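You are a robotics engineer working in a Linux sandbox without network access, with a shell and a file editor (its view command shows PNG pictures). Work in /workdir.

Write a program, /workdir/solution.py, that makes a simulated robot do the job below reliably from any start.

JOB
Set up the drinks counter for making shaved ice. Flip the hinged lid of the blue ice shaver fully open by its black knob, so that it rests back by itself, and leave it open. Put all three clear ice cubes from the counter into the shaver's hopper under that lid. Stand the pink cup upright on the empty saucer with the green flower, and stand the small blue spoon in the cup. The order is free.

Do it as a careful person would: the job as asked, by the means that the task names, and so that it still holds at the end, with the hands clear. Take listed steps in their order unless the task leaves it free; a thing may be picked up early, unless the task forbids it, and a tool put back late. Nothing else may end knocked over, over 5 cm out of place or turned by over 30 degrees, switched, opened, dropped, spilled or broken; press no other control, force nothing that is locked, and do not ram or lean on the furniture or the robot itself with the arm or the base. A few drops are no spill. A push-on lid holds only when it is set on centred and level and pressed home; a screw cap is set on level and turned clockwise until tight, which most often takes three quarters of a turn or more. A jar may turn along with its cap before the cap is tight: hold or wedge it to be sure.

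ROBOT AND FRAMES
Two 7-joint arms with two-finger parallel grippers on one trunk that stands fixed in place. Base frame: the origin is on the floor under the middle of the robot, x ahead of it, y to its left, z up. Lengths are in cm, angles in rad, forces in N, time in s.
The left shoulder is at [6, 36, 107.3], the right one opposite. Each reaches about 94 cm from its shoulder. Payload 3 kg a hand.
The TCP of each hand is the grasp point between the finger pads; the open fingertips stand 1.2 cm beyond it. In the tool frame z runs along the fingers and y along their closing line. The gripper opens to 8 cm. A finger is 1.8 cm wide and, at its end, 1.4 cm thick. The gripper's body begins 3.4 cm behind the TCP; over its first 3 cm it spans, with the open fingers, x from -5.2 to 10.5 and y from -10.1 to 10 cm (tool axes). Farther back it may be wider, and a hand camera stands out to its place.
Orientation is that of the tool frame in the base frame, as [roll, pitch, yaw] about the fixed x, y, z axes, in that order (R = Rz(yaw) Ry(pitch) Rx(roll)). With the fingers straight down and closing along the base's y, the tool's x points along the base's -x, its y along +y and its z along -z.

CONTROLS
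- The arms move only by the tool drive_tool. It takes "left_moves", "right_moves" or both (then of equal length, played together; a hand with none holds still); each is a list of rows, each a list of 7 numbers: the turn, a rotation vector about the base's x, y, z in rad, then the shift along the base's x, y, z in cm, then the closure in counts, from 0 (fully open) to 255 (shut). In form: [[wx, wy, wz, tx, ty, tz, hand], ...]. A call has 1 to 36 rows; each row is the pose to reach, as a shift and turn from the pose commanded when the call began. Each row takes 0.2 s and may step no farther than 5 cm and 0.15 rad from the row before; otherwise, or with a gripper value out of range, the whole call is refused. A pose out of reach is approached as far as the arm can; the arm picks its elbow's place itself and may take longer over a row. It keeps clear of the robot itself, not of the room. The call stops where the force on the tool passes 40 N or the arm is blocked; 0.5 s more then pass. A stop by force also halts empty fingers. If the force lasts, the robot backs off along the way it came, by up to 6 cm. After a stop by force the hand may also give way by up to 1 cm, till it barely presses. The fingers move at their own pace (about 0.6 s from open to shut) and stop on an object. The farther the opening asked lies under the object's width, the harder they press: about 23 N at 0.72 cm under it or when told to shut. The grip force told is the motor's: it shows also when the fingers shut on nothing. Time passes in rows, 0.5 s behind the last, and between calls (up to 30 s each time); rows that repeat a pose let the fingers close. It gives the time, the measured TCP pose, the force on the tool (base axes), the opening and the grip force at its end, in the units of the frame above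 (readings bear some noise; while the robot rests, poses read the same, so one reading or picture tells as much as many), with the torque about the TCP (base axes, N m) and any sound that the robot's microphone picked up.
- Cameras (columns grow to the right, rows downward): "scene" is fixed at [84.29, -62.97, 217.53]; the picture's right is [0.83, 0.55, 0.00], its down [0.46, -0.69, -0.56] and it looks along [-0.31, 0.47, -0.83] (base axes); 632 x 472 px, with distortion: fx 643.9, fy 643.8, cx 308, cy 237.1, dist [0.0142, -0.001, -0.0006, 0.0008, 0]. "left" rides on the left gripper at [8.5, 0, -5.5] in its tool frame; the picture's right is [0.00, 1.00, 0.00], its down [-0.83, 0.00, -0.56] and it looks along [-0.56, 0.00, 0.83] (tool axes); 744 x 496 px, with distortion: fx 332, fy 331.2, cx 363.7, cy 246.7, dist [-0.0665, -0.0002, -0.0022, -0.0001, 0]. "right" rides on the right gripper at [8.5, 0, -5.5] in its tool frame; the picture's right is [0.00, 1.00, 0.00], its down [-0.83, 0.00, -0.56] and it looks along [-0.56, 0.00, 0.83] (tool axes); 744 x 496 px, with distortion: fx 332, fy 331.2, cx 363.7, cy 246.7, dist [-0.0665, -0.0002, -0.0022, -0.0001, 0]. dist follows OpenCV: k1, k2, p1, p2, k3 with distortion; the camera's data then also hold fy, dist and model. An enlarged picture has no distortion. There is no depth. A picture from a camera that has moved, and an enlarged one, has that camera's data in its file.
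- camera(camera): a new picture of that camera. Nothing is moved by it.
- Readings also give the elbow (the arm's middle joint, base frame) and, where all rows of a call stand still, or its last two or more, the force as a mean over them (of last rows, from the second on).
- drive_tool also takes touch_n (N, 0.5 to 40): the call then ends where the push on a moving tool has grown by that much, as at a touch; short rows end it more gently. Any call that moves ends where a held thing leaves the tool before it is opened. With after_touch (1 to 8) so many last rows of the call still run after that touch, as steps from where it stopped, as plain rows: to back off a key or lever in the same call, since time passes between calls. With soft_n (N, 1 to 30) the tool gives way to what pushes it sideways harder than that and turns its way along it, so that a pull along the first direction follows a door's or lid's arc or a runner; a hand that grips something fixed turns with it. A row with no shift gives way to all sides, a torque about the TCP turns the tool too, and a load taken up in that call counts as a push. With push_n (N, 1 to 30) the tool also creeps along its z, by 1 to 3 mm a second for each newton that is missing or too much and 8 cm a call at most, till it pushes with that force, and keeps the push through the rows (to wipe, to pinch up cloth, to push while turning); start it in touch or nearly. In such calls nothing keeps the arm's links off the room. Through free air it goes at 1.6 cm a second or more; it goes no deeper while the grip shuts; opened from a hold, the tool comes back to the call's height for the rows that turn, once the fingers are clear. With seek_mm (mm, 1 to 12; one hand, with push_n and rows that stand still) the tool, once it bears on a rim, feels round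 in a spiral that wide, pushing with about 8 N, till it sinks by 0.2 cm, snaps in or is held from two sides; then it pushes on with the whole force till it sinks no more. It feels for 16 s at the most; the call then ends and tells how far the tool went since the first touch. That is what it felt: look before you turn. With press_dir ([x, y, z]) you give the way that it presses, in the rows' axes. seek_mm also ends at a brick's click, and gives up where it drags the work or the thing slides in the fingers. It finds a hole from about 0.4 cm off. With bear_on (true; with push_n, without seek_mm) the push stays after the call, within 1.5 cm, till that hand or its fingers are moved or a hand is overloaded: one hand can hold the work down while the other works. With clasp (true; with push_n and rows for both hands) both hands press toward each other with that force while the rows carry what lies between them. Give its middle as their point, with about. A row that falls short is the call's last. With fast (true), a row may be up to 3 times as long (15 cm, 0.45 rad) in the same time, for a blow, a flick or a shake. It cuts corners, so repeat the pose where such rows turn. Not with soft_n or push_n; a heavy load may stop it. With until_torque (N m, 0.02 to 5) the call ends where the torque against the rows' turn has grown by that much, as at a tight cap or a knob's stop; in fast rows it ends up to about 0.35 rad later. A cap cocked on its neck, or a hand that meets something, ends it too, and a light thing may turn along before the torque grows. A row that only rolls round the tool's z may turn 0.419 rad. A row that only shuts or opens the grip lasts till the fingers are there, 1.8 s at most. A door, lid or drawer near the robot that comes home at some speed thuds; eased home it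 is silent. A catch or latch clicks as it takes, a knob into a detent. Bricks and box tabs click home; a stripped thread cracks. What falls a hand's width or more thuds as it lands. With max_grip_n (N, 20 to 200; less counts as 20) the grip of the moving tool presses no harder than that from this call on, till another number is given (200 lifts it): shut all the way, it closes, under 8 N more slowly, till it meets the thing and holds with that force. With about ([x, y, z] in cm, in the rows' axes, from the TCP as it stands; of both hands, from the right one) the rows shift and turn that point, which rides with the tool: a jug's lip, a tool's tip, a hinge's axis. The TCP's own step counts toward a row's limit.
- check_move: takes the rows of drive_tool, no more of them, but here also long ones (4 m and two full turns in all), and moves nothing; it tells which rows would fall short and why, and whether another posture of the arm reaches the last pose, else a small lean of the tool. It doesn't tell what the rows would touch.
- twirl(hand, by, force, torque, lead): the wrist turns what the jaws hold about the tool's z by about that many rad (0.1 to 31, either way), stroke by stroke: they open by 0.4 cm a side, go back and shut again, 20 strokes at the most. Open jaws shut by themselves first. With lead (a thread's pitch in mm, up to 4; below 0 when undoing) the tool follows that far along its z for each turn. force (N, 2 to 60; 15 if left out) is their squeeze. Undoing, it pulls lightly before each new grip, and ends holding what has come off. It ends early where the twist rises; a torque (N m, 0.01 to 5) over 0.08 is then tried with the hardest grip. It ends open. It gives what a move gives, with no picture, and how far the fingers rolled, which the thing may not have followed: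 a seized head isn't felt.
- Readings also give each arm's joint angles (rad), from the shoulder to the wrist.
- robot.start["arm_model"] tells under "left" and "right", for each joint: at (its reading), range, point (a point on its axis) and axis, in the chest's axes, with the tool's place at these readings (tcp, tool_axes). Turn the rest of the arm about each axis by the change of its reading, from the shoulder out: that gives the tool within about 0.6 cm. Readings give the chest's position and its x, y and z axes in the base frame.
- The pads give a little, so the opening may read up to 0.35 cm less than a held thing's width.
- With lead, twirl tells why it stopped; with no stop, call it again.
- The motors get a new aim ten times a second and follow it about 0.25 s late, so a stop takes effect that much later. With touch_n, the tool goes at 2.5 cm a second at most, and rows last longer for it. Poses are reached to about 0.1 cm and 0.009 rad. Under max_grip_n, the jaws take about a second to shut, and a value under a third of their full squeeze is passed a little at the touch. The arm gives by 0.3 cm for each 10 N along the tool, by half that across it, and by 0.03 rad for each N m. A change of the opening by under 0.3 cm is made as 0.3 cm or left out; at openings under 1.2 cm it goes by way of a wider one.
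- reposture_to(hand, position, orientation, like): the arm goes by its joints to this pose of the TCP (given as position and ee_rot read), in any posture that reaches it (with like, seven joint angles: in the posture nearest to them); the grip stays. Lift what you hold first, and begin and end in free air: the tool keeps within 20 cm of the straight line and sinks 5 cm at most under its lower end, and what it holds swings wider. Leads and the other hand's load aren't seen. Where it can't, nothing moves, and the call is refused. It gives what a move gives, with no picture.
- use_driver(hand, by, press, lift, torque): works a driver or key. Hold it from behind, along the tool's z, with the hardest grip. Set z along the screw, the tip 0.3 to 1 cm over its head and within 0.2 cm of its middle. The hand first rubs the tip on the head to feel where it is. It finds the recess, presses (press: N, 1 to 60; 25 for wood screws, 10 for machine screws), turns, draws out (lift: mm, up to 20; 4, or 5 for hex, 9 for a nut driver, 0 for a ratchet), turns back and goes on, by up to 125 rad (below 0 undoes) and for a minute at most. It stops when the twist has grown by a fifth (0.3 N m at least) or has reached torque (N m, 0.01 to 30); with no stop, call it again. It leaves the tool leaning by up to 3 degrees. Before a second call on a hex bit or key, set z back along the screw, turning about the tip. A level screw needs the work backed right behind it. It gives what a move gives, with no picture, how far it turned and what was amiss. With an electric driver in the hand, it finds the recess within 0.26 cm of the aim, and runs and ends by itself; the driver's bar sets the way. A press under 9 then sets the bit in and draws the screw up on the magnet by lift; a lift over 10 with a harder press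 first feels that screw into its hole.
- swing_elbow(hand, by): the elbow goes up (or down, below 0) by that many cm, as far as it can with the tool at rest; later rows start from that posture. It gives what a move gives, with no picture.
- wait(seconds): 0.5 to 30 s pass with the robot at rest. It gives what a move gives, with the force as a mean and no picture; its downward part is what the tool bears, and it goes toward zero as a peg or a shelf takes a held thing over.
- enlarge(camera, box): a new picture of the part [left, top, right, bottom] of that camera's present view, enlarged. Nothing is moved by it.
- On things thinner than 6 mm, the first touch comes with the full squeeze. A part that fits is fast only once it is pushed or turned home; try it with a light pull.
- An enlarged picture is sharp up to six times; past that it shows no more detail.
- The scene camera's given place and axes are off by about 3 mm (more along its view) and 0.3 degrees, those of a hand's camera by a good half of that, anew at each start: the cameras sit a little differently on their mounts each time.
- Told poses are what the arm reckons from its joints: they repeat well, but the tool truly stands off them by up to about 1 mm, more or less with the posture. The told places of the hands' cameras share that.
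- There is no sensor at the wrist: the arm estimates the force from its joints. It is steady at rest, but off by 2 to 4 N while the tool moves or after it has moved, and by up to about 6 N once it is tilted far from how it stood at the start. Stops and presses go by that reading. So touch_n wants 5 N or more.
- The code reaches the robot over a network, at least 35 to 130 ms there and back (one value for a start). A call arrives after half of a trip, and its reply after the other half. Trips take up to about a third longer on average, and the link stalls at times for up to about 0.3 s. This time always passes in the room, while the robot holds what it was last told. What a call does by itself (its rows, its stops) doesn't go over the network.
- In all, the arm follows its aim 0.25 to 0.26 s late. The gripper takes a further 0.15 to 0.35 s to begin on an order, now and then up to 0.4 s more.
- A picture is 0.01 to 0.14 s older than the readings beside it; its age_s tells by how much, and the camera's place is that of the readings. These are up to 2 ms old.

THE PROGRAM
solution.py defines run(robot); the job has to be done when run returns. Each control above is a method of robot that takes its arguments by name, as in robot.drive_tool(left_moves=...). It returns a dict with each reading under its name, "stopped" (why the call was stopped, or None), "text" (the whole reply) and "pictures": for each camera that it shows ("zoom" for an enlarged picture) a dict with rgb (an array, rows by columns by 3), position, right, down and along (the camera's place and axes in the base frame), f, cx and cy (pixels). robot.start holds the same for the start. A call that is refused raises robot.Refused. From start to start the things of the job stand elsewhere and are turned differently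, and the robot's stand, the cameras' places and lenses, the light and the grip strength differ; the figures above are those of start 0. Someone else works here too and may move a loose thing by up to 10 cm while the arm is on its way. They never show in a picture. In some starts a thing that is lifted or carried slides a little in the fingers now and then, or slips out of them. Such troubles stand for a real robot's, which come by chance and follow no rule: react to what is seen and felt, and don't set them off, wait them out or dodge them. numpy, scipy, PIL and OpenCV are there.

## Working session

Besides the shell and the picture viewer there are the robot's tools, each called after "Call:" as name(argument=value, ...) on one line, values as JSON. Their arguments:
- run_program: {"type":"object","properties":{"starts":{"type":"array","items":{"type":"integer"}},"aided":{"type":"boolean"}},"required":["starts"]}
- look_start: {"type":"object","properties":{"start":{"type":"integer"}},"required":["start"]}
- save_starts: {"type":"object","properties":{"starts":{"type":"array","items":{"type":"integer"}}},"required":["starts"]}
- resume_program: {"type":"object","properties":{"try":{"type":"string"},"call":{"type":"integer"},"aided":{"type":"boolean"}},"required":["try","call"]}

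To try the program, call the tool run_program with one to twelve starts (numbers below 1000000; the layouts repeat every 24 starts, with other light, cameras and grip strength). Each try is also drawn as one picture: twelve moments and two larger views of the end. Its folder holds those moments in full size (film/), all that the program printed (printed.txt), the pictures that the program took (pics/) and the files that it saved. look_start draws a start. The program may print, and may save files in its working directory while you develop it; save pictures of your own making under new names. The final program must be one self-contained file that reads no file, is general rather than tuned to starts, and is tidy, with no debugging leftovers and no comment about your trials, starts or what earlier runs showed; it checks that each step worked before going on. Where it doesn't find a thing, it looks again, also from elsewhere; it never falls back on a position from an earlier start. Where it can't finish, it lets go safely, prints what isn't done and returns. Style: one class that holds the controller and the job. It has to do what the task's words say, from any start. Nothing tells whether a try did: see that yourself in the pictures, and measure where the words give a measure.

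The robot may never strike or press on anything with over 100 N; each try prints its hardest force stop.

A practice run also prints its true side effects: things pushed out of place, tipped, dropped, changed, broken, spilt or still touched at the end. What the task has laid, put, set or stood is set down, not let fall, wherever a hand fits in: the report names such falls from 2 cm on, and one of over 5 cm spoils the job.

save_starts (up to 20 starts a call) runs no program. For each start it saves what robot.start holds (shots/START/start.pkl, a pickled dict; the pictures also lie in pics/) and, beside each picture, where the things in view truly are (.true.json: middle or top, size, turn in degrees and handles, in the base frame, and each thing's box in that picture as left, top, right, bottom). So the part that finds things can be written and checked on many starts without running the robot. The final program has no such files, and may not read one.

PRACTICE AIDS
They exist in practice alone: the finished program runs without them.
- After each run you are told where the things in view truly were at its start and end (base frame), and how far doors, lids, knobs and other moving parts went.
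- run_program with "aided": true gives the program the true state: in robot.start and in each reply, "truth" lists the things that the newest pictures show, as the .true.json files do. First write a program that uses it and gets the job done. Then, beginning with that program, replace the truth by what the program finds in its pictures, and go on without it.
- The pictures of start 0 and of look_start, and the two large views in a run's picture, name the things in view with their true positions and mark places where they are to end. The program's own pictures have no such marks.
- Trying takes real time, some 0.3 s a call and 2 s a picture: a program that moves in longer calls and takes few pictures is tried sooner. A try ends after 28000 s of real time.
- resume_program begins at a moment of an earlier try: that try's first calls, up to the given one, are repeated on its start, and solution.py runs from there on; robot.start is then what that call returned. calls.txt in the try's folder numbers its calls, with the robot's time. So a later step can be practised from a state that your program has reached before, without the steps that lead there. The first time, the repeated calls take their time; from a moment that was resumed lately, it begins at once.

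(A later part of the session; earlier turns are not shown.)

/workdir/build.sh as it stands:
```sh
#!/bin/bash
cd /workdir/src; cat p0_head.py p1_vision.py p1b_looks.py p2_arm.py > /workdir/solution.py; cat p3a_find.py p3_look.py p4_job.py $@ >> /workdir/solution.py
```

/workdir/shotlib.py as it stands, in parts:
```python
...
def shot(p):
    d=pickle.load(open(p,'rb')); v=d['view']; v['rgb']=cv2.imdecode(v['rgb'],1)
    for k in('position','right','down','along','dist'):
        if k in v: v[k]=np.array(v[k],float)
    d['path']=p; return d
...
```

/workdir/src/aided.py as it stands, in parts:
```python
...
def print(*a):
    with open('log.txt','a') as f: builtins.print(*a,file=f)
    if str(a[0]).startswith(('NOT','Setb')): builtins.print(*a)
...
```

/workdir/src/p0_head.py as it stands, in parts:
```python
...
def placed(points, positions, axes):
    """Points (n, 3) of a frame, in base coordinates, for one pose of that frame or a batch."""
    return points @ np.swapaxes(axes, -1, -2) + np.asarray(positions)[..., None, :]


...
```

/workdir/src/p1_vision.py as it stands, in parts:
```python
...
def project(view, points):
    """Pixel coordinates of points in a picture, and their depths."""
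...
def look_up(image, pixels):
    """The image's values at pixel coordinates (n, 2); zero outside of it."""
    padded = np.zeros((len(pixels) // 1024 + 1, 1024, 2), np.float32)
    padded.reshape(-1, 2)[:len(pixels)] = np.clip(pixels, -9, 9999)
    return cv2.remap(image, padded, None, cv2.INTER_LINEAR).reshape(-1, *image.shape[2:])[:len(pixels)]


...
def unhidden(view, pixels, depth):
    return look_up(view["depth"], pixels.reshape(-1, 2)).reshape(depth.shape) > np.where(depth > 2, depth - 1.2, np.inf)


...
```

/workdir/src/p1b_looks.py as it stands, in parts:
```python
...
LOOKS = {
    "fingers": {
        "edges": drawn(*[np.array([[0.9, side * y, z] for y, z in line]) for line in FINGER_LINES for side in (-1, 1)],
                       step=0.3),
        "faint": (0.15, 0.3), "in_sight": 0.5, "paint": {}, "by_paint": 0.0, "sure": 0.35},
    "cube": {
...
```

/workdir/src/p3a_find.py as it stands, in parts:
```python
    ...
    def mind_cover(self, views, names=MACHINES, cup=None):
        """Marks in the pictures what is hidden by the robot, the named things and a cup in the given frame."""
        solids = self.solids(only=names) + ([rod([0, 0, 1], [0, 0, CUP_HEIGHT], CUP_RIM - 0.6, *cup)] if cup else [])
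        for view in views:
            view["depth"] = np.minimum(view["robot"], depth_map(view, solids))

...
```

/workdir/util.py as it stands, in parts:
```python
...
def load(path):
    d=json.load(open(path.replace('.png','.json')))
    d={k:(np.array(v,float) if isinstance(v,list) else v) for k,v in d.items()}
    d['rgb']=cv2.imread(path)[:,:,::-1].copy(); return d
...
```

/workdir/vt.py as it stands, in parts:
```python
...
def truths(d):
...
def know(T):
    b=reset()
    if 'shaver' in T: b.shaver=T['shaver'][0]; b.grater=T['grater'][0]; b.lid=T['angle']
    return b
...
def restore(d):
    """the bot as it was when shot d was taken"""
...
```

```bash
cd /workdir && cat mont.py; rm -f v/a.png; python3 - <<'E'
from PIL import Image
import glob
fs=['163_left','164_zoom','170_left','179_left','183_left','187_left']
W,H=620,413
im=Image.new('RGB',(W*2,H*3))
for i,f in enumerate(fs):
    im.paste(Image.open(f'runs/034_start175/pics/{f}.png').convert('RGB').resize((W,H)),((i%2)*W,(i//2)*H))
im.save('v/a.png')
E
cat vt.py | head -80; cat t62.py | head -60
```

```text
import sys,cv2,numpy as np
def mont(files,out,cols,scale=1.0,labels=None):
    ims=[cv2.imread(f) if isinstance(f,str) else f for f in files]
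    h=max(i.shape[0] for i in ims); w=max(i.shape[1] for i in ims)
    rows=(len(ims)+cols-1)//cols
    M=np.zeros((rows*h,cols*w,3),np.uint8)
    for k,i in enumerate(ims):
        i=i.copy()
        l=labels[k] if labels else (files[k][-32:] if isinstance(files[k],str) else str(k))
        cv2.putText(i,l,(4,18),0,0.55,(0,255,255),2)
        M[k//cols*h:k//cols*h+i.shape[0],k%cols*w:k%cols*w+i.shape[1]]=i
    if scale!=1: M=cv2.resize(M,None,fx=scale,fy=scale,interpolation=cv2.INTER_AREA)
    cv2.imwrite(out,M)
if __name__=='__main__':
    mont(sys.argv[4:],sys.argv[1],int(sys.argv[2]),float(sys.argv[3]))
# vision test helpers
import numpy as np,cv2,glob,time,itertools
from data import *
exec(open('src/p0_head.py').read()+open('src/p1_vision.py').read()+open('src/p1b_looks.py').read()+open('src/p2_arm.py').read()+'\n'+open('src/p3a_find.py').read()+open('src/p3_look.py').read()+open('src/p4_job.py').read())
np.set_printoptions(precision=2,suppress=True,linewidth=170)
def truths(d):
    o={}
    for t in things(d,'ice shaver lid'):
        f=np.array(t['pivot'])-HINGE; o['shaver']=[(f,np.eye(3))]; R=turn(LEFT,float(t['now'])); o['lid']=[(f+HINGE-R@HINGE,R)]; o['angle']=t['now']; o['grater']=[(f+[4,38,0],np.eye(3))]
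    for t in things(d,'sundae cup'): o['cup']=[(np.array(t['centre'])-3.3*UP,np.eye(3))]
    for t in things(d,'talavera saucer'):
        if t['centre'][1]<38: o['saucer']=[(np.array(t['centre'])-UP,np.eye(3))]
    for t in things(d,'enamel spoon'): o['spoon']=[(np.array(t['centre']),turn(UP,t['yaw'])@turn(LEFT,float(t['tilt'])))]
    for t in things(d,'ice cube'): o.setdefault('cube',[]).append((np.array(t['centre']),turn(UP,t['yaw'])))
    return o
def overlay(view,items,zoom=1):
    im=cv2.resize(view['rgb'][:,:,::-1],None,fx=zoom,fy=zoom,interpolation=cv2.INTER_CUBIC)
    for name,(p,R),col in items:
        m,s,a,b=np.moveaxis(LOOKS[name]['edges'],1,0); eye=R.T@(view['position']-p)
        on=(((eye-m)*a).sum(1)>0)!=(((eye-m)*b).sum(1)>0)
        uv,dep=project(view,placed(m[on],p,R))
        for u in (uv[dep>1]+0.5)*zoom-0.5:
            if abs(u).max()<5000: cv2.circle(im,tuple(int(x) for x in (u*16).round()),16,col,-1,cv2.LINE_AA,4)
    return im
def crop(im,view,c,r,zoom=1,size=300):
    uv,dep=project(view,np.array(c,float)); h=r*view['f']/dep*zoom; uv=uv*zoom
    M=np.array([[1,0,h-uv[0]],[0,1,h-uv[1]]])*(size/(2*h)); return cv2.warpAffine(im,M,(size,size),flags=cv2.INTER_AREA)
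def tile(ims,cols,out='v/a.png'):
    ims=list(ims)
    while len(ims)%cols: ims.append(ims[0]*0)
    cv2.imwrite(out,np.vstack([np.hstack(ims[i:i+cols]) for i in range(0,len(ims),cols)]))

ST=pickle.load(open('shots/0/start.pkl','rb'))
class R0: start=ST
BOT=ShavedIceSetup(R0)
def reset():
    b=BOT; b.shaver=b.grater=b.saucer=b.cup=b.spoon=None; b.lid=0.0; b.cubes=[]; b.front=None; return b
MOUNT={}
def mkview(d,cal=True):
    run=d['path'].rsplit('/',1)[0]
    if cal and run not in MOUNT:
        BOT.mount={h:np.zeros(3) for h in HANDS}
        for h in HANDS: BOT.check_mount(h,mkview(next(runshots('top_'+h,run)),False))
        MOUNT[run]=BOT.mount
    if cal: BOT.mount=MOUNT[run]
    r={}
    for h in HANDS:
        r[h+'_joint angles']=d['joints'][h]; r[h+'_grip_width']=d['widths'][h]; r[h+'_position']=d['poses'][h][0]; r[h+'_ee_rot']=Rotation.from_matrix(d['poses'][h][1]).as_euler('xyz')
    BOT.reading=r; return BOT.as_view(d['view'],d['camera'])
def startviews(n):
    BOT.reading=pickle.load(open(f'shots/{n}/start.pkl','rb')); ds=startshots(n)
    return [BOT.as_view(d['view'],d['camera']) for d in ds],{k:v for d in ds for k,v in truths(d).items()}
def know(T):
    b=reset()
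    if 'shaver' in T: b.shaver=T['shaver'][0]; b.grater=T['grater'][0]; b.lid=T['angle']
    return b
def err(f,t,sym=360):
    y=np.degrees(np.arctan2(f[1][1,0],f[1][0,0])-np.arctan2(t[1][1,0],t[1][0,0])); return np.r_[(f[0]-t[0])[:2],(y+sym/2)%sym-sym/2]
def restore(d):
    """the bot as it was when shot d was taken"""
    b=BOT; b.mount=d['mount']; r={'t':d['t']}
    for h in HANDS:
        r[h+'_joint angles']=d['joints'][h]; r[h+'_grip_width']=d['widths'][h]; r[h+'_position']=d['poses'][h][0]; r[h+'_ee_rot']=Rotation.from_matrix(d['poses'][h][1]).as_euler('xyz'); r[h+'_grip_force']=0
    b.reading=r
    for k,v in d['state'].items(): setattr(b,k,list(v) if isinstance(v,list) else v)
    b.load={h:(l and dict(l)) for h,l in d['load'].items()}; b.aim={h:b.pose(h) for h in HANDS}
    return b.as_view(d['view'],d['camera'])
def groups(pat,runs):
    G={}
    for d in runshots(pat,runs): G.setdefault((d['path'].rsplit('/',1)[0],d['t']),[]).append(d)
    return list(G.values())
from vt import *
import re
for f in sorted(glob.glob('runs/01[1-9]_*/log.txt')+glob.glob('runs/02*/log.txt')):
    if 'did not close on the spoon' not in open(f).read(): continue
    run=f.rsplit('/',1)[0]; last=None; print(run)
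    for p in sorted(glob.glob(run+'/shot*.pkl')):
        d=shot(p); T=things(d,'enamel spoon')
        if T:
            now=(tuple(T[0]['centre']),T[0]['yaw'])
            if now[0][2]<91 and (now!=last or (d['tag']=='look_again' and d['t']>185)): print('   ',p.rsplit('/',1)[1],d['t'],now)
            last=now
```

View /workdir/v/a.png

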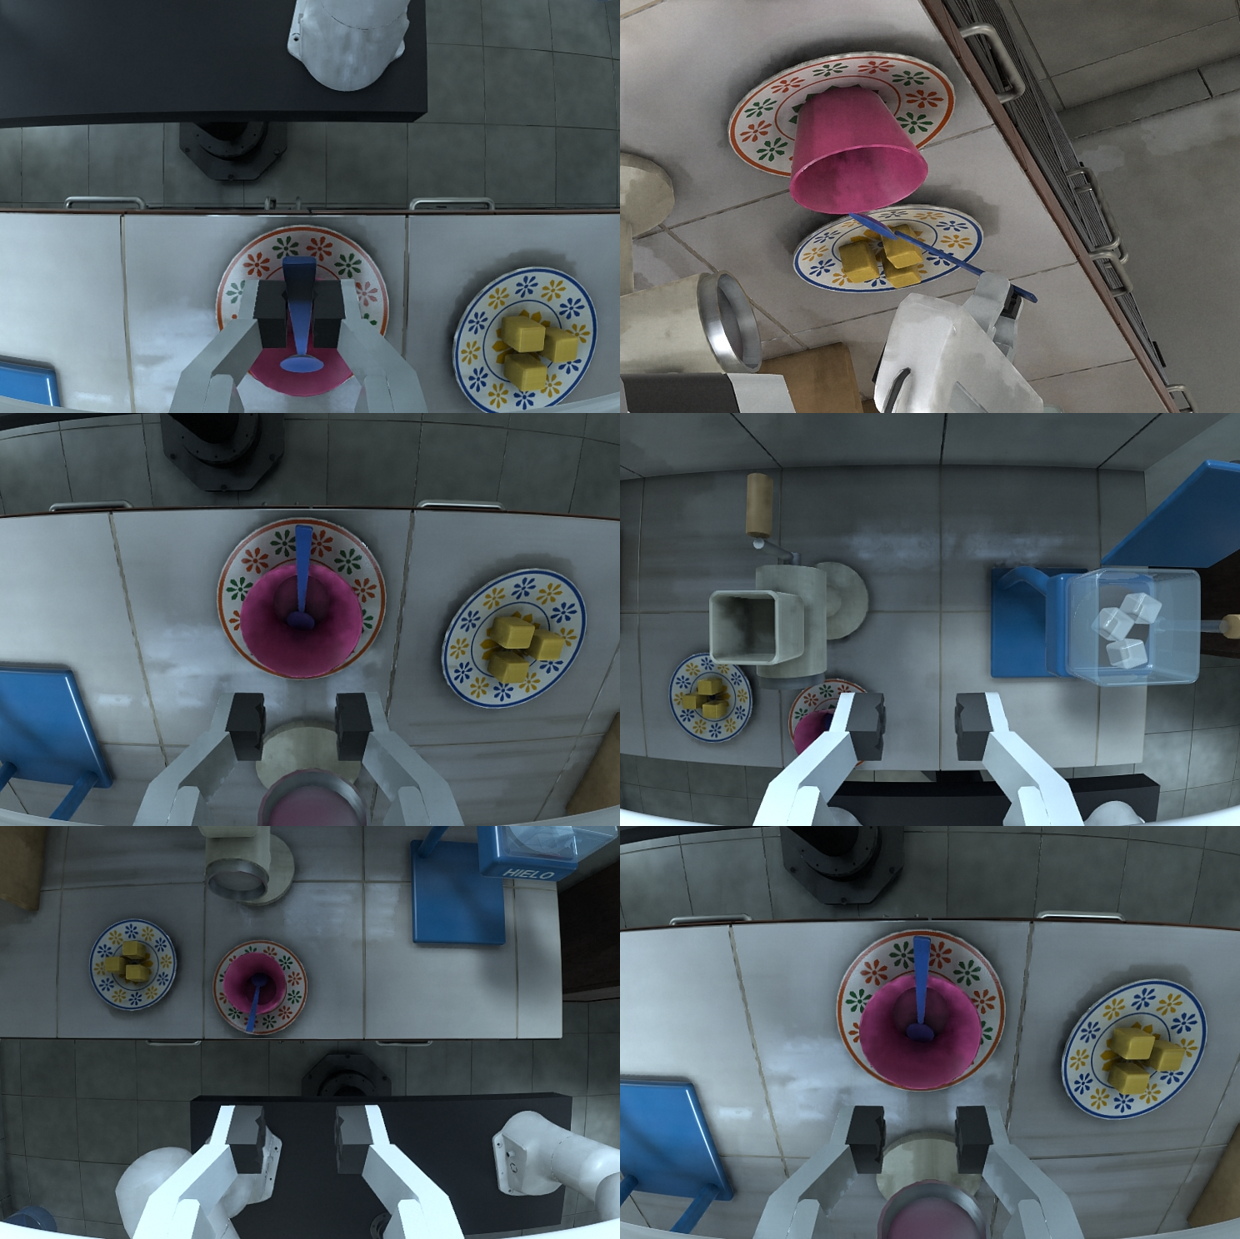

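```bash
cd /workdir && cat data.py; cat > t63.py <<'E'
from vt import *
import json
from PIL import Image
def cast(rgb):
    s=rgb[::4,::4].reshape(-1,3).astype(float)
    ok=(s.min(1)>25)&(s.max(1)<245)
    l=np.log(s[ok]+6); return np.median(l-l[:,1:2],0)[[0,2]]
rows=[]
for run in sorted(glob.glob('runs/0[23]*_start*')):
    for cam in ('left','right'):
        fs=sorted(glob.glob(f'{run}/pics/*_{cam}.png'))
        if len(fs)<5: continue
        c=np.array([cast(np.array(Image.open(f).convert('RGB'))) for f in fs[:8]])
        rows.append((run,cam,c[0],np.median(c,0),c.std(0)))
rows.sort(key=lambda r:r[3][1]-r[3][0])
print(len(rows))
for r in rows[:10]+rows[-14:]: print(*r)
E
python3 t63.py
```

```text
import glob,json,pickle,numpy as np,cv2
from shotlib import shot
def startshots(n):
    st=pickle.load(open(f'shots/{n}/start.pkl','rb')); out=[]
    for c,v in st['pictures'].items():
        t=json.load(open(f'shots/{n}/pics/000_{c}.true.json'))
        v={k:(np.array(x,float) if isinstance(x,(list,tuple)) else x) for k,x in v.items()}
        out.append(dict(view=v,truth=t if isinstance(t,list) else t['things'],camera=c,tag='start',path=f'shots/{n}/{c}'))
    return out
def runshots(pat,runs='runs/01*'): return (shot(p) for p in sorted(glob.glob(f'{runs}/shot*_{pat}*.pkl')))
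def things(d,name): return [t for t in d['truth'] if t['name']==name and 'centre' in t]
188
runs/033_start160 right [ 0.13 -0.13] [ 0.13 -0.12] [0.   0.01]
runs/027_start160 right [ 0.13 -0.13] [ 0.13 -0.12] [0.   0.01]
runs/027_start156 right [ 0.13 -0.12] [ 0.13 -0.1 ] [0.   0.01]
runs/022_start140 right [ 0.09 -0.12] [ 0.09 -0.12] [0.01 0.01]
runs/020_start118 right [ 0.09 -0.13] [ 0.09 -0.11] [0.   0.01]
runs/027_start157 right [ 0.07 -0.15] [ 0.07 -0.13] [0.01 0.01]
runs/033_start157 right [ 0.07 -0.15] [ 0.07 -0.13] [0.01 0.01]
runs/023_start151 right [ 0.08 -0.13] [ 0.08 -0.11] [0.01 0.01]
runs/033_start80 right [ 0.09 -0.1 ] [ 0.1 -0.1] [0. 0.]
runs/029_start80 right [ 0.09 -0.1 ] [ 0.1 -0.1] [0.01 0.  ]
runs/021_start124 left [0.01 0.  ] [0.01 0.02] [0.01 0.01]
runs/022_start137 left [0.01 0.01] [0.01 0.03] [0.01 0.01]
runs/033_start139 left [0.   0.01] [0.   0.02] [0.01 0.01]
runs/027_start162 left [-0.02 -0.01] [-0.03 -0.  ] [0.01 0.01]
runs/022_start139 left [0.   0.01] [-0.    0.02] [0.01 0.01]
runs/023_start143 left [-0.02 -0.01] [-0.01  0.01] [0.   0.01]
runs/034_start168 left [0.01 0.03] [0.01 0.04] [0.01 0.01]
runs/029_start83 right [-0.03 -0.01] [-0.04 -0.  ] [0.   0.01]
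runs/022_start139 right [-0.02  0.02] [-0.02  0.03] [0.   0.01]
runs/033_start139 right [-0.02  0.02] [-0.02  0.03] [0.   0.01]
runs/033_start96 right [0.   0.05] [0.   0.06] [0.01 0.01]
runs/022_start137 right [-0.03  0.03] [-0.03  0.03] [0.   0.01]
runs/022_start136 left [-0.06  0.03] [-0.06  0.03] [0. 0.]
runs/034_start175 left [-0.12  0.04] [-0.13  0.05] [0.01 0.01]
```

```bash
cd /workdir && cat > t64.py <<'E'
from vt import *
from PIL import Image
def cast(rgb):
    s=rgb[::4,::4].reshape(-1,3).astype(float)
    ok=(s.min(1)>25)&(s.max(1)<245)
    l=np.log(s[ok]+6); return np.median(l-l[:,1:2],0)
out=[]
runs=sorted(glob.glob('runs/0[23]*_start*'))
seen=set()
for run in runs:
    st=run.split('start')[1]
    if st in seen or not glob.glob(run+'/shot*.pkl'): continue
    seen.add(st)
    C={c:cast(np.array(Image.open(f'{run}/pics/000_{c}.png').convert('RGB'))) for c in ('left','right','scene')}
    for p in sorted(glob.glob(run+'/shot*.pkl')):
        if not any(k in p for k in ('survey','inspect_cup','look_again')): continue
        d=shot(p)
        if d['camera'] not in C or 'mount' not in d: continue
        try: v=restore(d)
        except Exception as e: continue
        T=truths(d); b=know(T); b.mind_cover([v],['grater'])
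        for name,paint in (('cup','pink'),('spoon','navy'),('shaver','teal'),('shaver','wood'),('saucer','orange')):
            if name not in T: continue
            px,dep=project(v,placed(LOOKS[name]['paint'][paint],*T[name][0]))
            ok=unhidden(v,px,dep)&(px>2).all(1)&(px<np.array(v['rgb'].shape[1::-1])-2).all(1)
            if ok.mean()<0.7: continue
            rgb=look_up(cv2.GaussianBlur(v['rgb'].astype(np.float32),(0,0),0.7),px[ok])
            out.append((st,d['camera'],paint,C[d['camera']],rgb))
pickle.dump(out,open('t64.pkl','wb'))
print(len(seen),len(out))
E
time python3 t64.py
cat > t65.py <<'E'
import pickle,numpy as np,cv2
np.set_printoptions(precision=2,suppress=True,linewidth=170)
out=pickle.load(open('t64.pkl','rb'))
mid={"pink":340,"teal":208,"navy":224,"orange":12,"wood":33}
for cam in (('left','right'),('scene',)):
  casts=np.array([o[3] for o in out if o[1] in cam]); print(cam,'mean cast',casts.mean(0),casts.std(0))
  ref=np.array([0.05,0,-0.05])
  for paint in mid:
    for k in (0,1):
        H={};S={}
        for st,c,p,C,rgb in out:
            if p!=paint or c not in cam: continue
            x=((rgb+6)*np.exp(-k*(C-ref))).astype(np.float32)
            h,s,_=cv2.cvtColor(x[None],cv2.COLOR_RGB2HSV)[0].T
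            H.setdefault((st,c),[]).append(np.median((h-mid[paint]+180)%360-180)); S.setdefault((st,c),[]).append(np.median(s))
        if not H: continue
        h=np.array([np.median(v) for v in H.values()]); s=np.array([np.median(v) for v in S.values()])
        print(paint,k,len(h),'hue off',np.percentile(h,[0,5,50,95,100]),'sat',np.percentile(s,[0,5,50,95,100]))
E
python3 t65.py
```

```text
39 951
('left', 'right') mean cast [ 0.04  0.   -0.06] [0.03 0.   0.04]
pink 0 73 hue off [-11.55  -8.15  -0.28   5.1    8.33] sat [0.52 0.55 0.62 0.65 0.66]
pink 1 73 hue off [-4.68 -3.17  0.04  2.33  3.89] sat [0.53 0.55 0.62 0.64 0.65]
teal 0 2 hue off [0.69 0.81 1.9  2.99 3.11] sat [0.57 0.57 0.58 0.6  0.6 ]
teal 1 2 hue off [1.66 1.67 1.75 1.83 1.83] sat [0.55 0.56 0.56 0.56 0.56]
navy 0 78 hue off [ -6.7   -6.13   3.51  57.85 112.53] sat [0.09 0.38 0.55 0.64 0.68]
navy 1 78 hue off [ -5.92  -5.33   4.57  61.01 115.08] sat [0.09 0.4  0.55 0.63 0.65]
orange 0 64 hue off [-10.77  -4.44   2.65  10.83  13.44] sat [0.15 0.3  0.47 0.57 0.61]
orange 1 64 hue off [-4.51 -2.59  1.05  8.31  8.7 ] sat [0.2  0.27 0.48 0.57 0.6 ]
('scene',) mean cast [ 0.03  0.   -0.05] [0.03 0.   0.04]
pink 0 37 hue off [-8.96 -7.95 -0.22  5.13  6.59] sat [0.49 0.5  0.56 0.61 0.65]
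pink 1 37 hue off [-2.11 -1.1   0.79  2.77  2.84] sat [0.48 0.51 0.57 0.62 0.66]
teal 0 38 hue off [-4.22 -3.61 -0.35  4.82  5.44] sat [0.25 0.38 0.51 0.61 0.63]
teal 1 38 hue off [-1.04 -0.58  0.5   2.45  2.81] sat [0.26 0.36 0.51 0.58 0.59]
navy 0 37 hue off [ -5.58  -3.75  28.18 107.97 141.49] sat [0.05 0.24 0.4  0.53 0.55]
navy 1 37 hue off [ -5.02  -2.41  32.92 109.04 122.38] sat [0.04 0.23 0.4  0.53 0.56]
orange 0 35 hue off [-19.66  -1.9    7.92  12.5   14.07] sat [0.1  0.15 0.25 0.36 0.4 ]
orange 1 35 hue off [ 1.78  4.62  7.09  9.3  10.19] sat [0.18 0.21 0.27 0.35 0.41]
wood 0 38 hue off [-4.39 -3.29  0.21  3.92  6.38] sat [0.3  0.33 0.41 0.46 0.48]
wood 1 38 hue off [-3.18 -2.46 -1.39  0.91  5.27] sat [0.34 0.37 0.43 0.45 0.46]
real	0m29.953s
user	0m26.063s
sys	0m1.601s
```

```bash
cd /workdir && cat src/aided.py && ./build.sh aided.py && cat src/p2_arm.py
```

```text
import pickle, time, builtins, inspect
def print(*a):
    with open('log.txt','a') as f: builtins.print(*a,file=f)
    if str(a[0]).startswith(('NOT','Setb')): builtins.print(*a)
def f1(x,n=1): return str(np.round(np.array(x,float),n).tolist()).replace(' ','')
class Tap:
    def __init__(s,r): s.r=r; s.truth=r.start.get('truth',[]); s.T={}; s.take(r.start)
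    def take(s,rep):
        s.truth=rep.get('truth',[]) or []
        for t in s.truth:
            if 'centre' not in t: continue
            if t['name']=='ice cube': s.T.setdefault('cubes',[]); s.T['cubes']=[k for k in s.T['cubes'] if np.linalg.norm(np.subtract(k['centre'],t['centre']))>1.5]+[t]
            elif t['name']!='talavera saucer' or t['centre'][1]<40: s.T[t['name']]=t
        return rep
    def camera(s,**k): return s.take(s.r.camera(**k))
    def enlarge(s,**k): return s.take(s.r.enlarge(**k))
    def __getattr__(s,n): return getattr(s.r,n)
class Logged(ShavedIceSetup):
    """dev only: logs, never uses the truth"""
    n=0
    def as_view(self,picture,camera):
        v=super().as_view(picture,camera); names=[f.function for f in inspect.stack(0)[1:9]]
        tag=[x for x in names if x not in('shoot','shoot_with_both','<listcomp>','wrapped')][0]
        if tag!='first_survey':
            self.n+=1
            pickle.dump(dict(view={k:(x if k!='rgb' else cv2.imencode('.png',x)[1]) for k,x in picture.items()},truth=self.robot.truth,tag=tag,camera=camera,joints={h:self.joints(h) for h in HANDS},poses={h:self.pose(h) for h in HANDS},widths={h:self.width(h) for h in HANDS},load=dict(self.load),t=self.reading['t'],mount=self.mount,
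                state={k:getattr(self,k) for k in('front','end','shaver','grater','saucer','cup','spoon','lid','cubes','loaded','empty_places')}),open('shot%03d_%s_%s.pkl'%(self.n,tag,camera),'wb'))
        return v
    def fit(self,views,name,*a,**k):
        f,m=super().fit(views,name,*a,**k); self.merits=getattr(self,'merits',{}); self.merits.setdefault(name.replace('lying ','').split()[0],[]).append(m); return f,m
    def report(self,what,t0):
        T=self.robot.T; o='  %s t=%.0f cpu=%.1f'%(what,self.reading['t'],time.process_time()-t0); M=getattr(self,'merits',{}); self.merits={}
        def e(name,est,true):
            if name not in M: return ''
            return ' | %s %s m%s'%(name,'NONE' if est is None else f1(est) if true is None else 'e'+f1(np.array(est)-true),f1(sorted(M[name])[::-1][:2],2))
        g=lambda n,k='centre',d=0: np.array(T[n][k])-d if n in T else None
        o+=e('shaver',self.shaver and self.shaver[0],g('ice shaver lid','pivot',HINGE))+e('grater',self.grater and self.grater[0],g('ice shaver lid','pivot',HINGE-[4,38,0]))
        if what=='inspect_shaver': o+=' lid %.1f/%s'%(self.lid,T.get('ice shaver lid',{}).get('now'))
        H={l['name']:self.held_frame(h) for h,l in self.load.items() if l}; cup=H.get('cup',self.cup); spoon=H.get('spoon',self.spoon)
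        o+=e('cup',cup and cup[0]+3.3*cup[1][:,2],g('sundae cup'))+e('saucer',self.saucer,g('talavera saucer',d=UP))+e('spoon',spoon and spoon[0],g('enamel spoon'))
        if 'cube' in M:
            o+=' | cubes'
            for c in self.cubes: o+=' '+(f1(min((c[0]-k['centre'] for k in T['cubes']),key=np.linalg.norm)) if T.get('cubes') else f1(c[0]))
            o+=' m'+f1(sorted(M['cube'])[::-1][:7],2)
        if what=='survey': o+=' front %s end %s'%(self.front,self.end and round(self.end-self.shaver[0][1],1))
        print(o)
    def choose(self,*a,**k):
        t=time.process_time(); p=super().choose(*a,**k)
        if time.process_time()-t>6.0 or (p is None and inspect.stack(0)[1][3] not in('plan_spoon_grasp','plan_release','plan_cube_grasp','plan_stand')): print('   choose',inspect.stack(0)[1][3],a[0],len(a[2]),'%.1fs'%(time.process_time()-t),p and (p['hand'],round(float(p['cost']),2)))
        return p
    def plan_swing(self):
        p=super().plan_swing(); print('  swing to',p and round(p['last'])); return p
    def plan_release(self,*a):
        p=super().plan_release(*a); print('  release',a[0],p and p['fall']); return p
    def check_hold(self,hand):
        w=self.width(hand); l=self.load[hand]
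        if not l: return
        if abs(w-l.get('w',9))>0.08: print('   width',l['name'],w,self.reading['t'])
        l['w']=w; super().check_hold(hand)
    def rest_on_counter(self,hand,position,axes):
        super().rest_on_counter(hand,position,axes); print('   rests',round(self.pose(hand)[0][2]-position[2],2),self.reading[hand+'_contact_force'],self.reading['stopped'])
    def find_load(self,views,hand):
        r=super().find_load(views,hand); l=self.load[hand]; T=self.robot.T.get({'spoon':'enamel spoon','cup':'sundae cup'}[l['name']],{}); g=compose(self.pose(hand),inverse(l['first_grasp']))
        print('   load',l['name'],'strayed',round(r,2),'as gripped e',f1(g[0]+(3.3*g[1][:,2] if l['name']=='cup' else 0)-T.get('centre',0),2)); return r
    def let_go(self,hand,opening):
        print('   let go',self.load[hand]['name'],f1(self.held_frame(hand)[0]),round(opening,2),self.reading['t']); return super().let_go(hand,opening)
    def attempt(self,step,*a):
        print('STEP',step.__name__,self.reading['t'],*[f1(x) for x in a]); return super().attempt(step,*a)
    def settle(self,hand,reply,position,axes):
        ok=super().settle(hand,reply,position,axes)
        extra=[l for l in reply['text'].split('\n') if l.startswith('heard')]
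        if extra or not ok: print('   settle',reply['t'],hand,'touch' if 'as much as was asked' in str(reply['stopped']) else str(reply['stopped'])[:90],f1(position),f1(reply[hand+'_position']),f1(reply[hand+'_contact_force']),reply[hand+'_grip_width'],extra)
        return ok
def _wrap(name):
    def wrapped(self,*a,**k):
        t=time.process_time()
        try: return getattr(ShavedIceSetup,name)(self,*a,**k)
        finally: self.report(name,t)
    wrapped.__name__=name; setattr(Logged,name,wrapped)
for _n in('inspect_for_cube','first_survey','survey','inspect_shaver','inspect_cup','follow_shaver','look_again','look_at_cup_and_saucer','look_at_spoon_and_cup'): _wrap(_n)
def _comb(self):
    t=time.process_time(); F=ShavedIceSetup.comb_for_cubes(self); print('  comb %.1f'%(time.process_time()-t),[(f1(f[0]),round(float(m),2)) for f,m in distinct(F)[:9]]); return F
Logged.comb_for_cubes=_comb
def run(robot):
    Logged(Tap(robot)).run()
class ShavedIceSetup:
    """The controller and the job. A step that goes wrong raises RuntimeError and is tried again."""

    def __init__(self, robot):
        self.robot = robot
        self.reading = robot.start
        self.random = np.random.default_rng(0)
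        self.arms = {hand: self.arm_model(hand) for hand in HANDS}
        self.parked = {hand: self.rest_posture(hand) for hand in HANDS}
        self.aim = {hand: self.pose(hand) for hand in HANDS}
        self.opening = dict.fromkeys(HANDS, OPEN)
        self.load = dict.fromkeys(HANDS)
        self.mount = {hand: np.zeros(3) for hand in HANDS}
        self.front = self.end = self.shaver = self.grater = None
        self.grater_merit = LOOKS["grater"]["sure"]
        self.saucer = self.cup = self.spoon = None
        self.lid, self.lid_felt_home = 0.0, False
        self.cubes, self.hopper_spots, self.empty_places = [], [], []
        self.loaded = self.scans = 0

    # ---------------------------------------------------------------- kinematics

    def arm_model(self, hand):
        """The arm's joint points and axes and its tool pose, as they stand with all joints at zero."""
        told = self.robot.start["arm_model"][hand]
        chest = np.array(self.robot.start["chest position"])
        points, axes = np.array(told["point"]) + chest, unit(told["axis"])
        tcp, tool = np.array(told["tcp"]) + chest, np.array(told["tool_axes"]).T
        for joint, angle in enumerate(told["at"]):
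            back, pivot = turn(axes[joint], -np.degrees(angle)), points[joint].copy()
            points[joint:], axes[joint:] = (points[joint:] - pivot) @ back.T + pivot, axes[joint:] @ back.T
            tcp, tool = back @ (tcp - pivot) + pivot, back @ tool
        return {"points": points, "axes": axes, "cross": np.array([np.cross(np.eye(3), a) for a in axes]),
                "tcp": tcp, "tool": Rotation.from_matrix(tool).as_matrix(), "limits": np.array(told["range"]).T,
                "balls": points[5] + ARM_BALLS[:, 1:4] * [1, -SIDE[hand], 1]}

    def links(self, hand, joints):
        """Rotation and shift of each link away from the zero posture, and the tool pose."""
        arm = self.arms[hand]
        sin, cos = np.sin(joints)[..., None, None], np.cos(joints)[..., None, None]
        own = np.eye(3) + sin * arm["cross"] + (1 - cos) * (arm["cross"] @ arm["cross"])
        rotations, shifts = [np.eye(3)], [np.zeros(3)]
        for joint, point in enumerate(arm["points"]):
            rotations.append(rotations[-1] @ own[..., joint, :, :])
            shifts.append(shifts[-1] + rotations[-2] @ point - rotations[-1] @ point)
        tool = rotations[-1] @ arm["tcp"] + shifts[-1], rotations[-1] @ arm["tool"]
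        return np.stack(rotations[1:], -3), np.stack(shifts[1:], -2), tool

    def solve(self, hand, joints, positions, axes, rounds):
        """Least-motion IK, which is how the arm itself moves. Gives the joints and which of them fit."""
        arm = self.arms[hand]
        for left_to_do in range(rounds, -1, -1):
            rotations, shifts, (tcp, tool) = self.links(hand, joints)
            error = np.concatenate([(positions - tcp) / 50, turn_between(tool, axes)], -1)
            if not left_to_do:
                return joints, np.abs(error).max(-1) < 0.002
            along, at = apply(rotations, arm["axes"]), apply(rotations, arm["points"]) + shifts
            effect = np.concatenate([np.cross(along, tcp[..., None, :] - at) / 50, along], -1)
            damping = (1e-5 + 0.05 * np.sum(error ** 2, -1))[..., None, None] * np.eye(6)
            step = (effect @ np.linalg.solve(np.swapaxes(effect, -1, -2) @ effect + damping, error[..., None]))[..., 0]
            step /= np.maximum(1, np.abs(step).max(-1, keepdims=True) / 0.5)
            joints = np.clip(joints + step, arm["limits"][0] + 0.08, arm["limits"][1] - 0.08)

    def seeds(self, hand, positions, axes):
        """Rough postures (n, k, 7), with the elbow in different places, that point at the poses."""
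        arm = self.arms[hand]
        way = positions - arm["points"][0]
        joints = np.repeat(SEEDS[None], len(way), 0)
        joints[..., 0] -= SIDE[hand] * np.arctan2(way[:, 1], way[:, 0])[:, None]
        rotations, _, (_, tool) = self.links(hand, joints)
        roll = np.sum(turn_between(tool, axes[:, None]) * (rotations[..., 6, :, :] @ arm["axes"][6]), -1)
        middle = arm["limits"][:, 6].mean()
        joints[..., 6] = np.clip((roll - middle + np.pi) % (2 * np.pi) - np.pi + middle, *arm["limits"][:, 6])
        return joints

    def in_reach(self, hand, positions, axes):
        way = positions - WRIST_BACK * axes[..., 2] - self.arms[hand]["points"][0]
        along = np.sum(way * axes[..., 2], -1)
        across = np.sqrt(np.maximum(np.sum(way ** 2, -1) - along ** 2, 0))
        return np.hypot(along, across - WRIST_OFFSET) < WRIST_REACH

    def forearm(self, hand, joints):
        """Centres of the forearm's balls, and the tool pose."""
        rotations, shifts, tool = self.links(hand, joints)
        link = ARM_BALLS[:, 0].astype(int)
        return apply(rotations[..., link, :, :], self.arms[hand]["balls"]) + shifts[..., link, :], tool

    def rest_posture(self, hand):
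        """The posture in which the arm waits at its side, with its camera overlooking the counter."""
        pose = viewpoint(np.array([24.0, 46.0 * SIDE[hand], 141.0]), np.array([58.0, 0.0, COUNTER + 8]), -UP)
        return self.solve(hand, REST_POSTURE, *pose, 40)[0]

    def joints(self, hand):
        return np.array(self.reading[hand + "_joint angles"])

    def pose(self, hand):
        return (np.array(self.reading[hand + "_position"]),
                Rotation.from_euler("xyz", self.reading[hand + "_ee_rot"]).as_matrix())

    def width(self, hand):
        return self.reading[hand + "_grip_width"]

    @staticmethod
    def other(hand):
        return HANDS[1 - HANDS.index(hand)]

    # ---------------------------------------------------------------- the model of the room

    def lid_frame(self, angles):
        """The frame in which the lid, opened by these angles, has the coordinates of the shut lid."""
        foot, axes = self.shaver
        swung = axes @ turn(LEFT, angles)
        return foot + axes @ HINGE - swung @ HINGE, swung

    def lid_plate(self, angle):
        return box([-5.4, -5.5, 26.05], [5.5, 5.5, 26.6], *self.lid_frame(angle))

    def solids(self, without=(), only=None):
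        """Everything that stands on or behind the counter, as far as it is known."""
        parts = {"wall": [box([(self.front or 20.0) + COUNTER_DEPTH, -150, 0], [200, 150, 250])]}
        if self.shaver is not None:
            wall = box([HOPPER_HALF, -6.2, HOPPER_FLOOR - 1], [6.2, 6.2, 26])
            foot, axes = self.shaver
            parts["shaver"] = [box([-10, -9, 0], [10, 9, 1.5], foot, axes),
                               box([-6.2, -6.2, 15.4], [6.2, 6.2, HOPPER_FLOOR], foot, axes),
                               rod([0, -7.6, 16.5], [0, -7.6, 26.9], 1.0, foot, axes),
                               rod([0, -7.9, 26.5], [0, -16.6, 26.5], 1.6, foot, axes)]
            parts["legs"] = [rod([low[0], y, low[1]], [high[0], y, high[1]], 1.5, foot, axes) for y in (-6, 6)
                             for low, high in (((7, 0), (8.5, 9)), ((8.6, 8), (4.5, 16)))]
            parts["hopper"] = [(foot + a @ wall[0], a, wall[2], False) for a in axes @ turn(UP, np.arange(4) * 90)]
            knob = rod(KNOB - 2 * UP, KNOB + 0.6 * UP, 1.1, *self.lid_frame(self.lid))
            parts["lid"] = [self.lid_plate(self.lid), knob]
        if self.grater is not None:
            parts["grater"] = [rod([0, 0, 0], [0, 0, 3], 7, *self.grater), rod([0, 0, 0], [0, 0, 12], 3, *self.grater),
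                               rod([-11.6, 0, 15.5], [3.2, 0, 15.5], 4.6, *self.grater),
                               box([-7.7, -3.7, 15], [-0.3, 3.7, 25.7], *self.grater),
                               box([3, -1.7, 14], [12.5, 1.7, 24.7], *self.grater)]
        if self.saucer is not None:
            parts["saucer"] = [rod([0, 0, 0], [0, 0, SAUCER_HEIGHT], SAUCER_RADIUS, self.saucer)]
        if self.cup is not None:
            parts["cup"] = [rod([0, 0, 0], [0, 0, CUP_HEIGHT], CUP_RIM, *self.cup)]
        if self.spoon is not None:
            parts["spoon"] = [box([-SPOON_HALF, -0.6, -0.2], [3, 0.6, 0.2], *self.spoon),
                              box([3, -1.4, -0.2], [SPOON_HALF, 1.4, 0.2], *self.spoon)]
        parts["cubes"] = [box(-CUBE_HALF, CUBE_HALF, *cube) for cube in self.cubes]
        return [solid for name, solids in parts.items() if name not in without and (only is None or name in only)
                for solid in solids]

    def arm_solids(self, hand, joints):
        """Coarse solids round one arm, for the other arm to keep away from."""
        balls, (tcp, tool) = self.forearm(hand, joints)
        elbow, wrist = balls[:2].mean(0), balls[10]
        past = 5 * unit(wrist - elbow)
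        return [rod(self.arms[hand]["points"][0] - 10 * UP, elbow, 11), rod(elbow - 2 * past, wrist + past, 11),
                box([-7, -12, -31], [13, 12, 3], tcp, tool)]

    def tool_balls(self, hand, width):
        """Balls round the hand and what it holds."""
        load = self.load[hand]
        if load is None:
            return hand_balls(width)
        centres = placed(load["shape"][:, :3], *inverse(load["grasp"]))
        return np.r_[hand_balls(width), np.c_[centres, load["shape"][:, 3]]]

    # ---------------------------------------------------------------- planning

    def choose(self, hands, path, cost, balls, solids, margin=0.35, floor=COUNTER + 0.3, lid=None, from_here=False):
        """Picks the best of a batch of strokes (n, m waypoints), with the arm and the posture for it.

        The balls ride on the tool and keep the margin from the solids. With lid, the angles (n, m)
        at which the lid stands on the way, they also keep out of the moving lid.
        """
        positions, axes = path
        best = None
        for hand in hands:
            around = solids + self.arm_solids(self.other(hand), self.parked[self.other(hand)])
            queue = [i for i in np.argsort(cost) if self.in_reach(hand, positions[i], axes[i]).all()]
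            ready, rounds_left = [], 3
            while queue and rounds_left and (best is None or cost[queue[0]] < best["cost"]):
                batch, queue = np.array(queue[:60]), queue[60:]
                points = placed(balls[:, :3], positions[batch], axes[batch])[:, int(from_here):]
                room = gaps(points, balls[:, 3], around).min(1) - margin
                fits = (room > 0) & ((points[..., 2] - balls[:, 3]).min((1, 2)) > floor)
                if lid is not None:
                    origins, frames = self.lid_frame(lid[batch])
                    as_shut = placed((points - origins[..., None, :]) @ frames, *self.shaver)
                    fits &= gaps(as_shut, balls[:, 3], [self.lid_plate(0.0)]).min(1) > -0.02
                ready += zip(batch[fits], cost[batch[fits]] + 1.5 * np.exp(-room[fits] / 0.7))
                if len(ready) >= 40 or not queue or (best and cost[queue[0]] >= best["cost"]):
                    plan = self.best_posture(hand, path, ready, around, from_here) if ready else None
                    if plan and (best is None or plan["cost"] < best["cost"]):
                        best = plan
                    ready, rounds_left = [], rounds_left - (best is not None)
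        return best

    def best_posture(self, hand, path, candidates, solids, from_here):
        """Follows the candidate strokes (index, cost) with the whole arm; gives the cheapest as a plan."""
        index, cost = (np.array(column) for column in zip(*candidates))
        now, limits = self.joints(hand), self.arms[hand]["limits"]
        joints = np.tile(now, (len(index), 1, 1))
        if not from_here:
            joints = np.concatenate([joints, self.seeds(hand, path[0][index, 0], path[1][index, 0])], 1)
        index, cost = np.repeat(index, joints.shape[1]), np.repeat(cost, joints.shape[1])
        trail = joints.reshape(-1, 1, 7)
        for step in range(path[0].shape[1]):
            joints, fits = self.solve(hand, trail[:, -1], path[0][index, step], path[1][index, step], 4 if step else 22)
            fits &= joints[:, 3] > 0.62
            if step:
                fits &= np.abs(joints - trail[:, -1]).max(1) < 0.45
            trail, index, cost = np.concatenate([trail, joints[:, None]], 1)[fits], index[fits], cost[fits]
            if not len(index):
                return None
        trail = trail[:, 1:]
        room = gaps(self.forearm(hand, trail)[0], ARM_BALLS[:, 4], solids + [COUNTER_SOLID])
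        room = room[:, int(from_here):].min(1) - 0.8
        slack = np.minimum(trail - limits[0], limits[1] - trail).min((1, 2))
        effort = 0.25 * np.abs(trail[:, 0] - now).max(1) + 0.1 * np.abs(np.diff(trail, axis=1)).max(2, initial=0).sum(1)
        twisted = 0.15 * np.abs(trail[:, 0, [2, 4]]).sum(1)
        cost = cost + 2 * np.exp(-room / 1.5) + 2 * np.exp(-slack / 0.15) + effort + twisted
        if not np.any(room > 0):
            return None
        pick = np.argmin(np.where(room > 0, cost, np.inf))
        return {"hand": hand, "index": index[pick], "cost": cost[pick], "joints": trail[pick],
                "positions": path[0][index[pick]], "axes": path[1][index[pick]]}

    def route(self, hand, goal):
        """Postures that lead to the goal through free air, with straight lines of the joints between."""
        start, limits = self.joints(hand), self.arms[hand]["limits"]
        balls = self.tool_balls(hand, self.width(hand))
        radii = np.r_[balls[:, 3], ARM_BALLS[:, 4]]
        solids = self.solids() + self.arm_solids(self.other(hand), self.joints(self.other(hand))) + [COUNTER_SOLID]

        def room(joints):
            forearm, tool = self.forearm(hand, joints)
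            return gaps(np.concatenate([placed(balls[:, :3], *tool), forearm], -2), radii, solids)

        def passable(first, last):
            count = int(np.abs(last - first).max() / 0.03) + 3
            line = np.linspace(first, last, count)
            tcp = self.links(hand, line)[2][0]
            wanted = np.minimum(2.5, np.minimum(ends[0] + 4 * np.abs(line - start).max(1),
                                                ends[1] + 4 * np.abs(line - goal).max(1)) - 0.25)
            return (np.linalg.norm(tcp - np.linspace(tcp[0], tcp[-1], count), axis=1).max() < 17
                    and tcp[:, 2].min() > min(tcp[0, 2], tcp[-1, 2]) - 4
                    and (self.load[hand] is None or self.over_counter(tcp, 1.0).all()
                         or not self.over_counter(tcp[[0, -1]], 3.0).all())
                    and np.all(room(line[::5]) > wanted[::5]) and np.all(room(line) > wanted))

        def extended(ways, via):
            nearest = sorted(ways[1:], key=lambda way: np.linalg.norm(way[-1] - via) + 0.3 * len(way))[:3]
            return next((way + [via] for way in ways[:1] + nearest if passable(way[-1], via)), None)

        ends = room(np.array([start, goal]))
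        if passable(start, goal):
            return [goal]
        from_start, from_goal = [[start]], [[goal]]
        for attempt, spread in enumerate((0.12, 0.2, 0.3, 0.45, 0.6) * 2):
            if attempt == 2:
                for ways in (from_start, from_goal):
                    ways += [ways[0] + [via] for via in self.drawn_back(hand, ways[0][0]) if passable(ways[0][0], via)]
            vias = self.random.normal(start + self.random.uniform(0, 1, (120, 1)) * (goal - start), spread)
            vias = np.clip(vias, limits[0] + 0.15, limits[1] - 0.15)
            vias = vias[(room(vias) > 3) & (vias[:, 3] > 0.7) & (vias[:, 3] < 2.75)]
            detour = np.linalg.norm(vias - start, axis=1) + np.linalg.norm(vias - goal, axis=1)
            for via in vias[np.argsort(detour)][:40]:
                before, after = extended(from_start, via), extended(from_goal, via)
                if before and after:
                    return before[1:] + after[-2::-1]
                from_start += [before] if before else []
                from_goal += [after] if after else []
        raise RuntimeError("no free way for the %s arm" % hand)

    def drawn_back(self, hand, joints):
        """Postures like the given one, with the tool nearer to the robot or higher."""
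        position, axes = self.links(hand, joints)[2]
        shifts = combinations([-22, -11, 0], [-8, 0, 8], [2, 10, 20]).T
        joints, fits = self.solve(hand, np.tile(joints, (len(shifts), 1)), position + shifts, axes, 8)
        return joints[fits & (joints[:, 3] > 0.7)]

    def over_counter(self, points, margin):
        return ((points[..., 0] > self.front + margin) & (points[..., 0] < self.front + COUNTER_DEPTH - margin)
                & (points[..., 1] > self.end + margin))

    # ---------------------------------------------------------------- moving

    def settle(self, hand, reply, position, axes):
        """Takes in the reply to a move; tells whether the tool got to where it was sent, as near as its load allows."""
        self.reading = reply
        at, turned = self.pose(hand)
        give = 1 + np.linalg.norm(reply[hand + "_contact_force"]) / 20
        arrived = (not reply["stopped"] and np.linalg.norm(at - position) < 0.6 * give
                   and np.linalg.norm(turn_between(turned, axes)) < 0.05 * give)
        self.aim[hand] = (position, axes) if arrived else (at, turned)
        return arrived

    def glide(self, hand, positions, axes, pace=3.0, **options):
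        """Drives the tool through the waypoints, by at most pace cm a row. Tells whether it got through."""
        keys = [self.aim[hand]] + list(zip(np.reshape(positions, (-1, 3)), np.reshape(axes, (-1, 3, 3))))
        lengths = [max(np.linalg.norm(p1 - p0) / pace, np.linalg.norm(turn_between(r0, r1)) / min(0.14, 0.05 * pace))
                   for (p0, r0), (p1, r1) in zip(keys, keys[1:])]
        positions, axes = stroke(keys, [max(1, int(np.ceil(length - 0.02))) for length in lengths])
        closure = round(255 * (1 - self.opening[hand] / OPEN))
        for first in range(1, len(positions), 36):
            part, (at, turned) = slice(first, first + 36), self.aim[hand]
            rows = np.c_[turn_between(turned, axes[part]), positions[part] - at]
            reply = self.robot.drive_tool(**{hand + "_moves": [row + [closure] for row in rows.tolist()]}, **options)
            if not self.settle(hand, reply, positions[part][-1], axes[part][-1]):
                return False
        return True

    def move(self, hand, positions, axes, pace=3.0, **options):
        if not self.glide(hand, positions, axes, pace, **options):
            raise RuntimeError("the %s hand was held up (%s)" % (hand, self.reading["stopped"] or "it fell short"))

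    def grip(self, hand, opening):
        """Sends the fingers to this opening and gives the width at which they stop."""
        if opening != self.opening[hand]:
            self.opening[hand] = opening
            self.glide(hand, *self.aim[hand])
        return self.width(hand)

    def hop(self, hand, joints, splits=2):
        """Moves the joints straight to a posture; in halves, or by rows, where the arm refuses that."""
        position, axes = self.links(hand, joints)[2]
        try:
            reply = self.robot.reposture_to(hand=hand, position=position.tolist(), like=joints.tolist(),
                                            orientation=Rotation.from_matrix(axes).as_euler("xyz").tolist())
        except self.robot.Refused:
            if not splits:
                return self.move(hand, *self.links(hand, np.linspace(self.joints(hand), joints, 4)[1:])[2])
            self.hop(hand, (self.joints(hand) + joints) / 2, splits - 1)
            return self.hop(hand, joints, splits - 1)
        if not self.settle(hand, reply, position, axes):
            raise RuntimeError("the %s arm was held up (%s)" % (hand, reply["stopped"] or "it fell short"))

    def travel(self, hand, goal):
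        """Takes the arm through free air into a posture."""
        if np.abs(goal - self.joints(hand)).max() > 0.04:
            for joints in self.route(hand, goal):
                self.hop(hand, joints)

    def park(self, hand):
        self.travel(hand, self.parked[hand])

    def begin(self, plan, opening=None):
        """Parks the other arm and brings this one to the first pose of its plan."""
        if plan is None:
            raise RuntimeError("no clear motion was found")
        hand = plan["hand"]
        if opening is not None and self.load[hand] is not None:
            raise RuntimeError("the %s hand is not free" % hand)
        self.park(self.other(hand))
        if opening is not None:
            self.grip(hand, opening)
        if np.abs(plan["joints"][0] - self.joints(hand)).max() < 0.06:
            self.move(hand, plan["positions"][0], plan["axes"][0])
        else:
            self.travel(hand, plan["joints"][0])
        return hand, plan["positions"], plan["axes"]

    def back_off(self, hand):
        """Draws the tool out of a tight place by the shortest way that gains room."""
        at, axes = self.aim[hand] = self.pose(hand)
        balls = self.tool_balls(hand, self.width(hand))
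        solids = self.solids() + [COUNTER_SOLID]
        ways = np.r_[[-axes[:, 2], UP], unit(self.random.normal(size=(80, 3)) - axes[:, 2] + 0.5 * UP)]
        positions, turns = stroke([(at, axes), (at + 7 * ways, axes)], [7])
        room = gaps(placed(balls[:, :3], positions, turns), balls[:, 3], solids)
        if room[0, 0] > 2:
            return
        merit = np.minimum(room, 2.5).mean(1) + 3 * np.minimum(room.min(1) - room[:, 0], 0) + 0.3 * ways @ ways[0]
        best = np.argmax(np.where(self.in_reach(hand, positions, turns)[:, 1:].all(1), merit, -np.inf))
        self.glide(hand, positions[best, -1], axes, 1.5)
```

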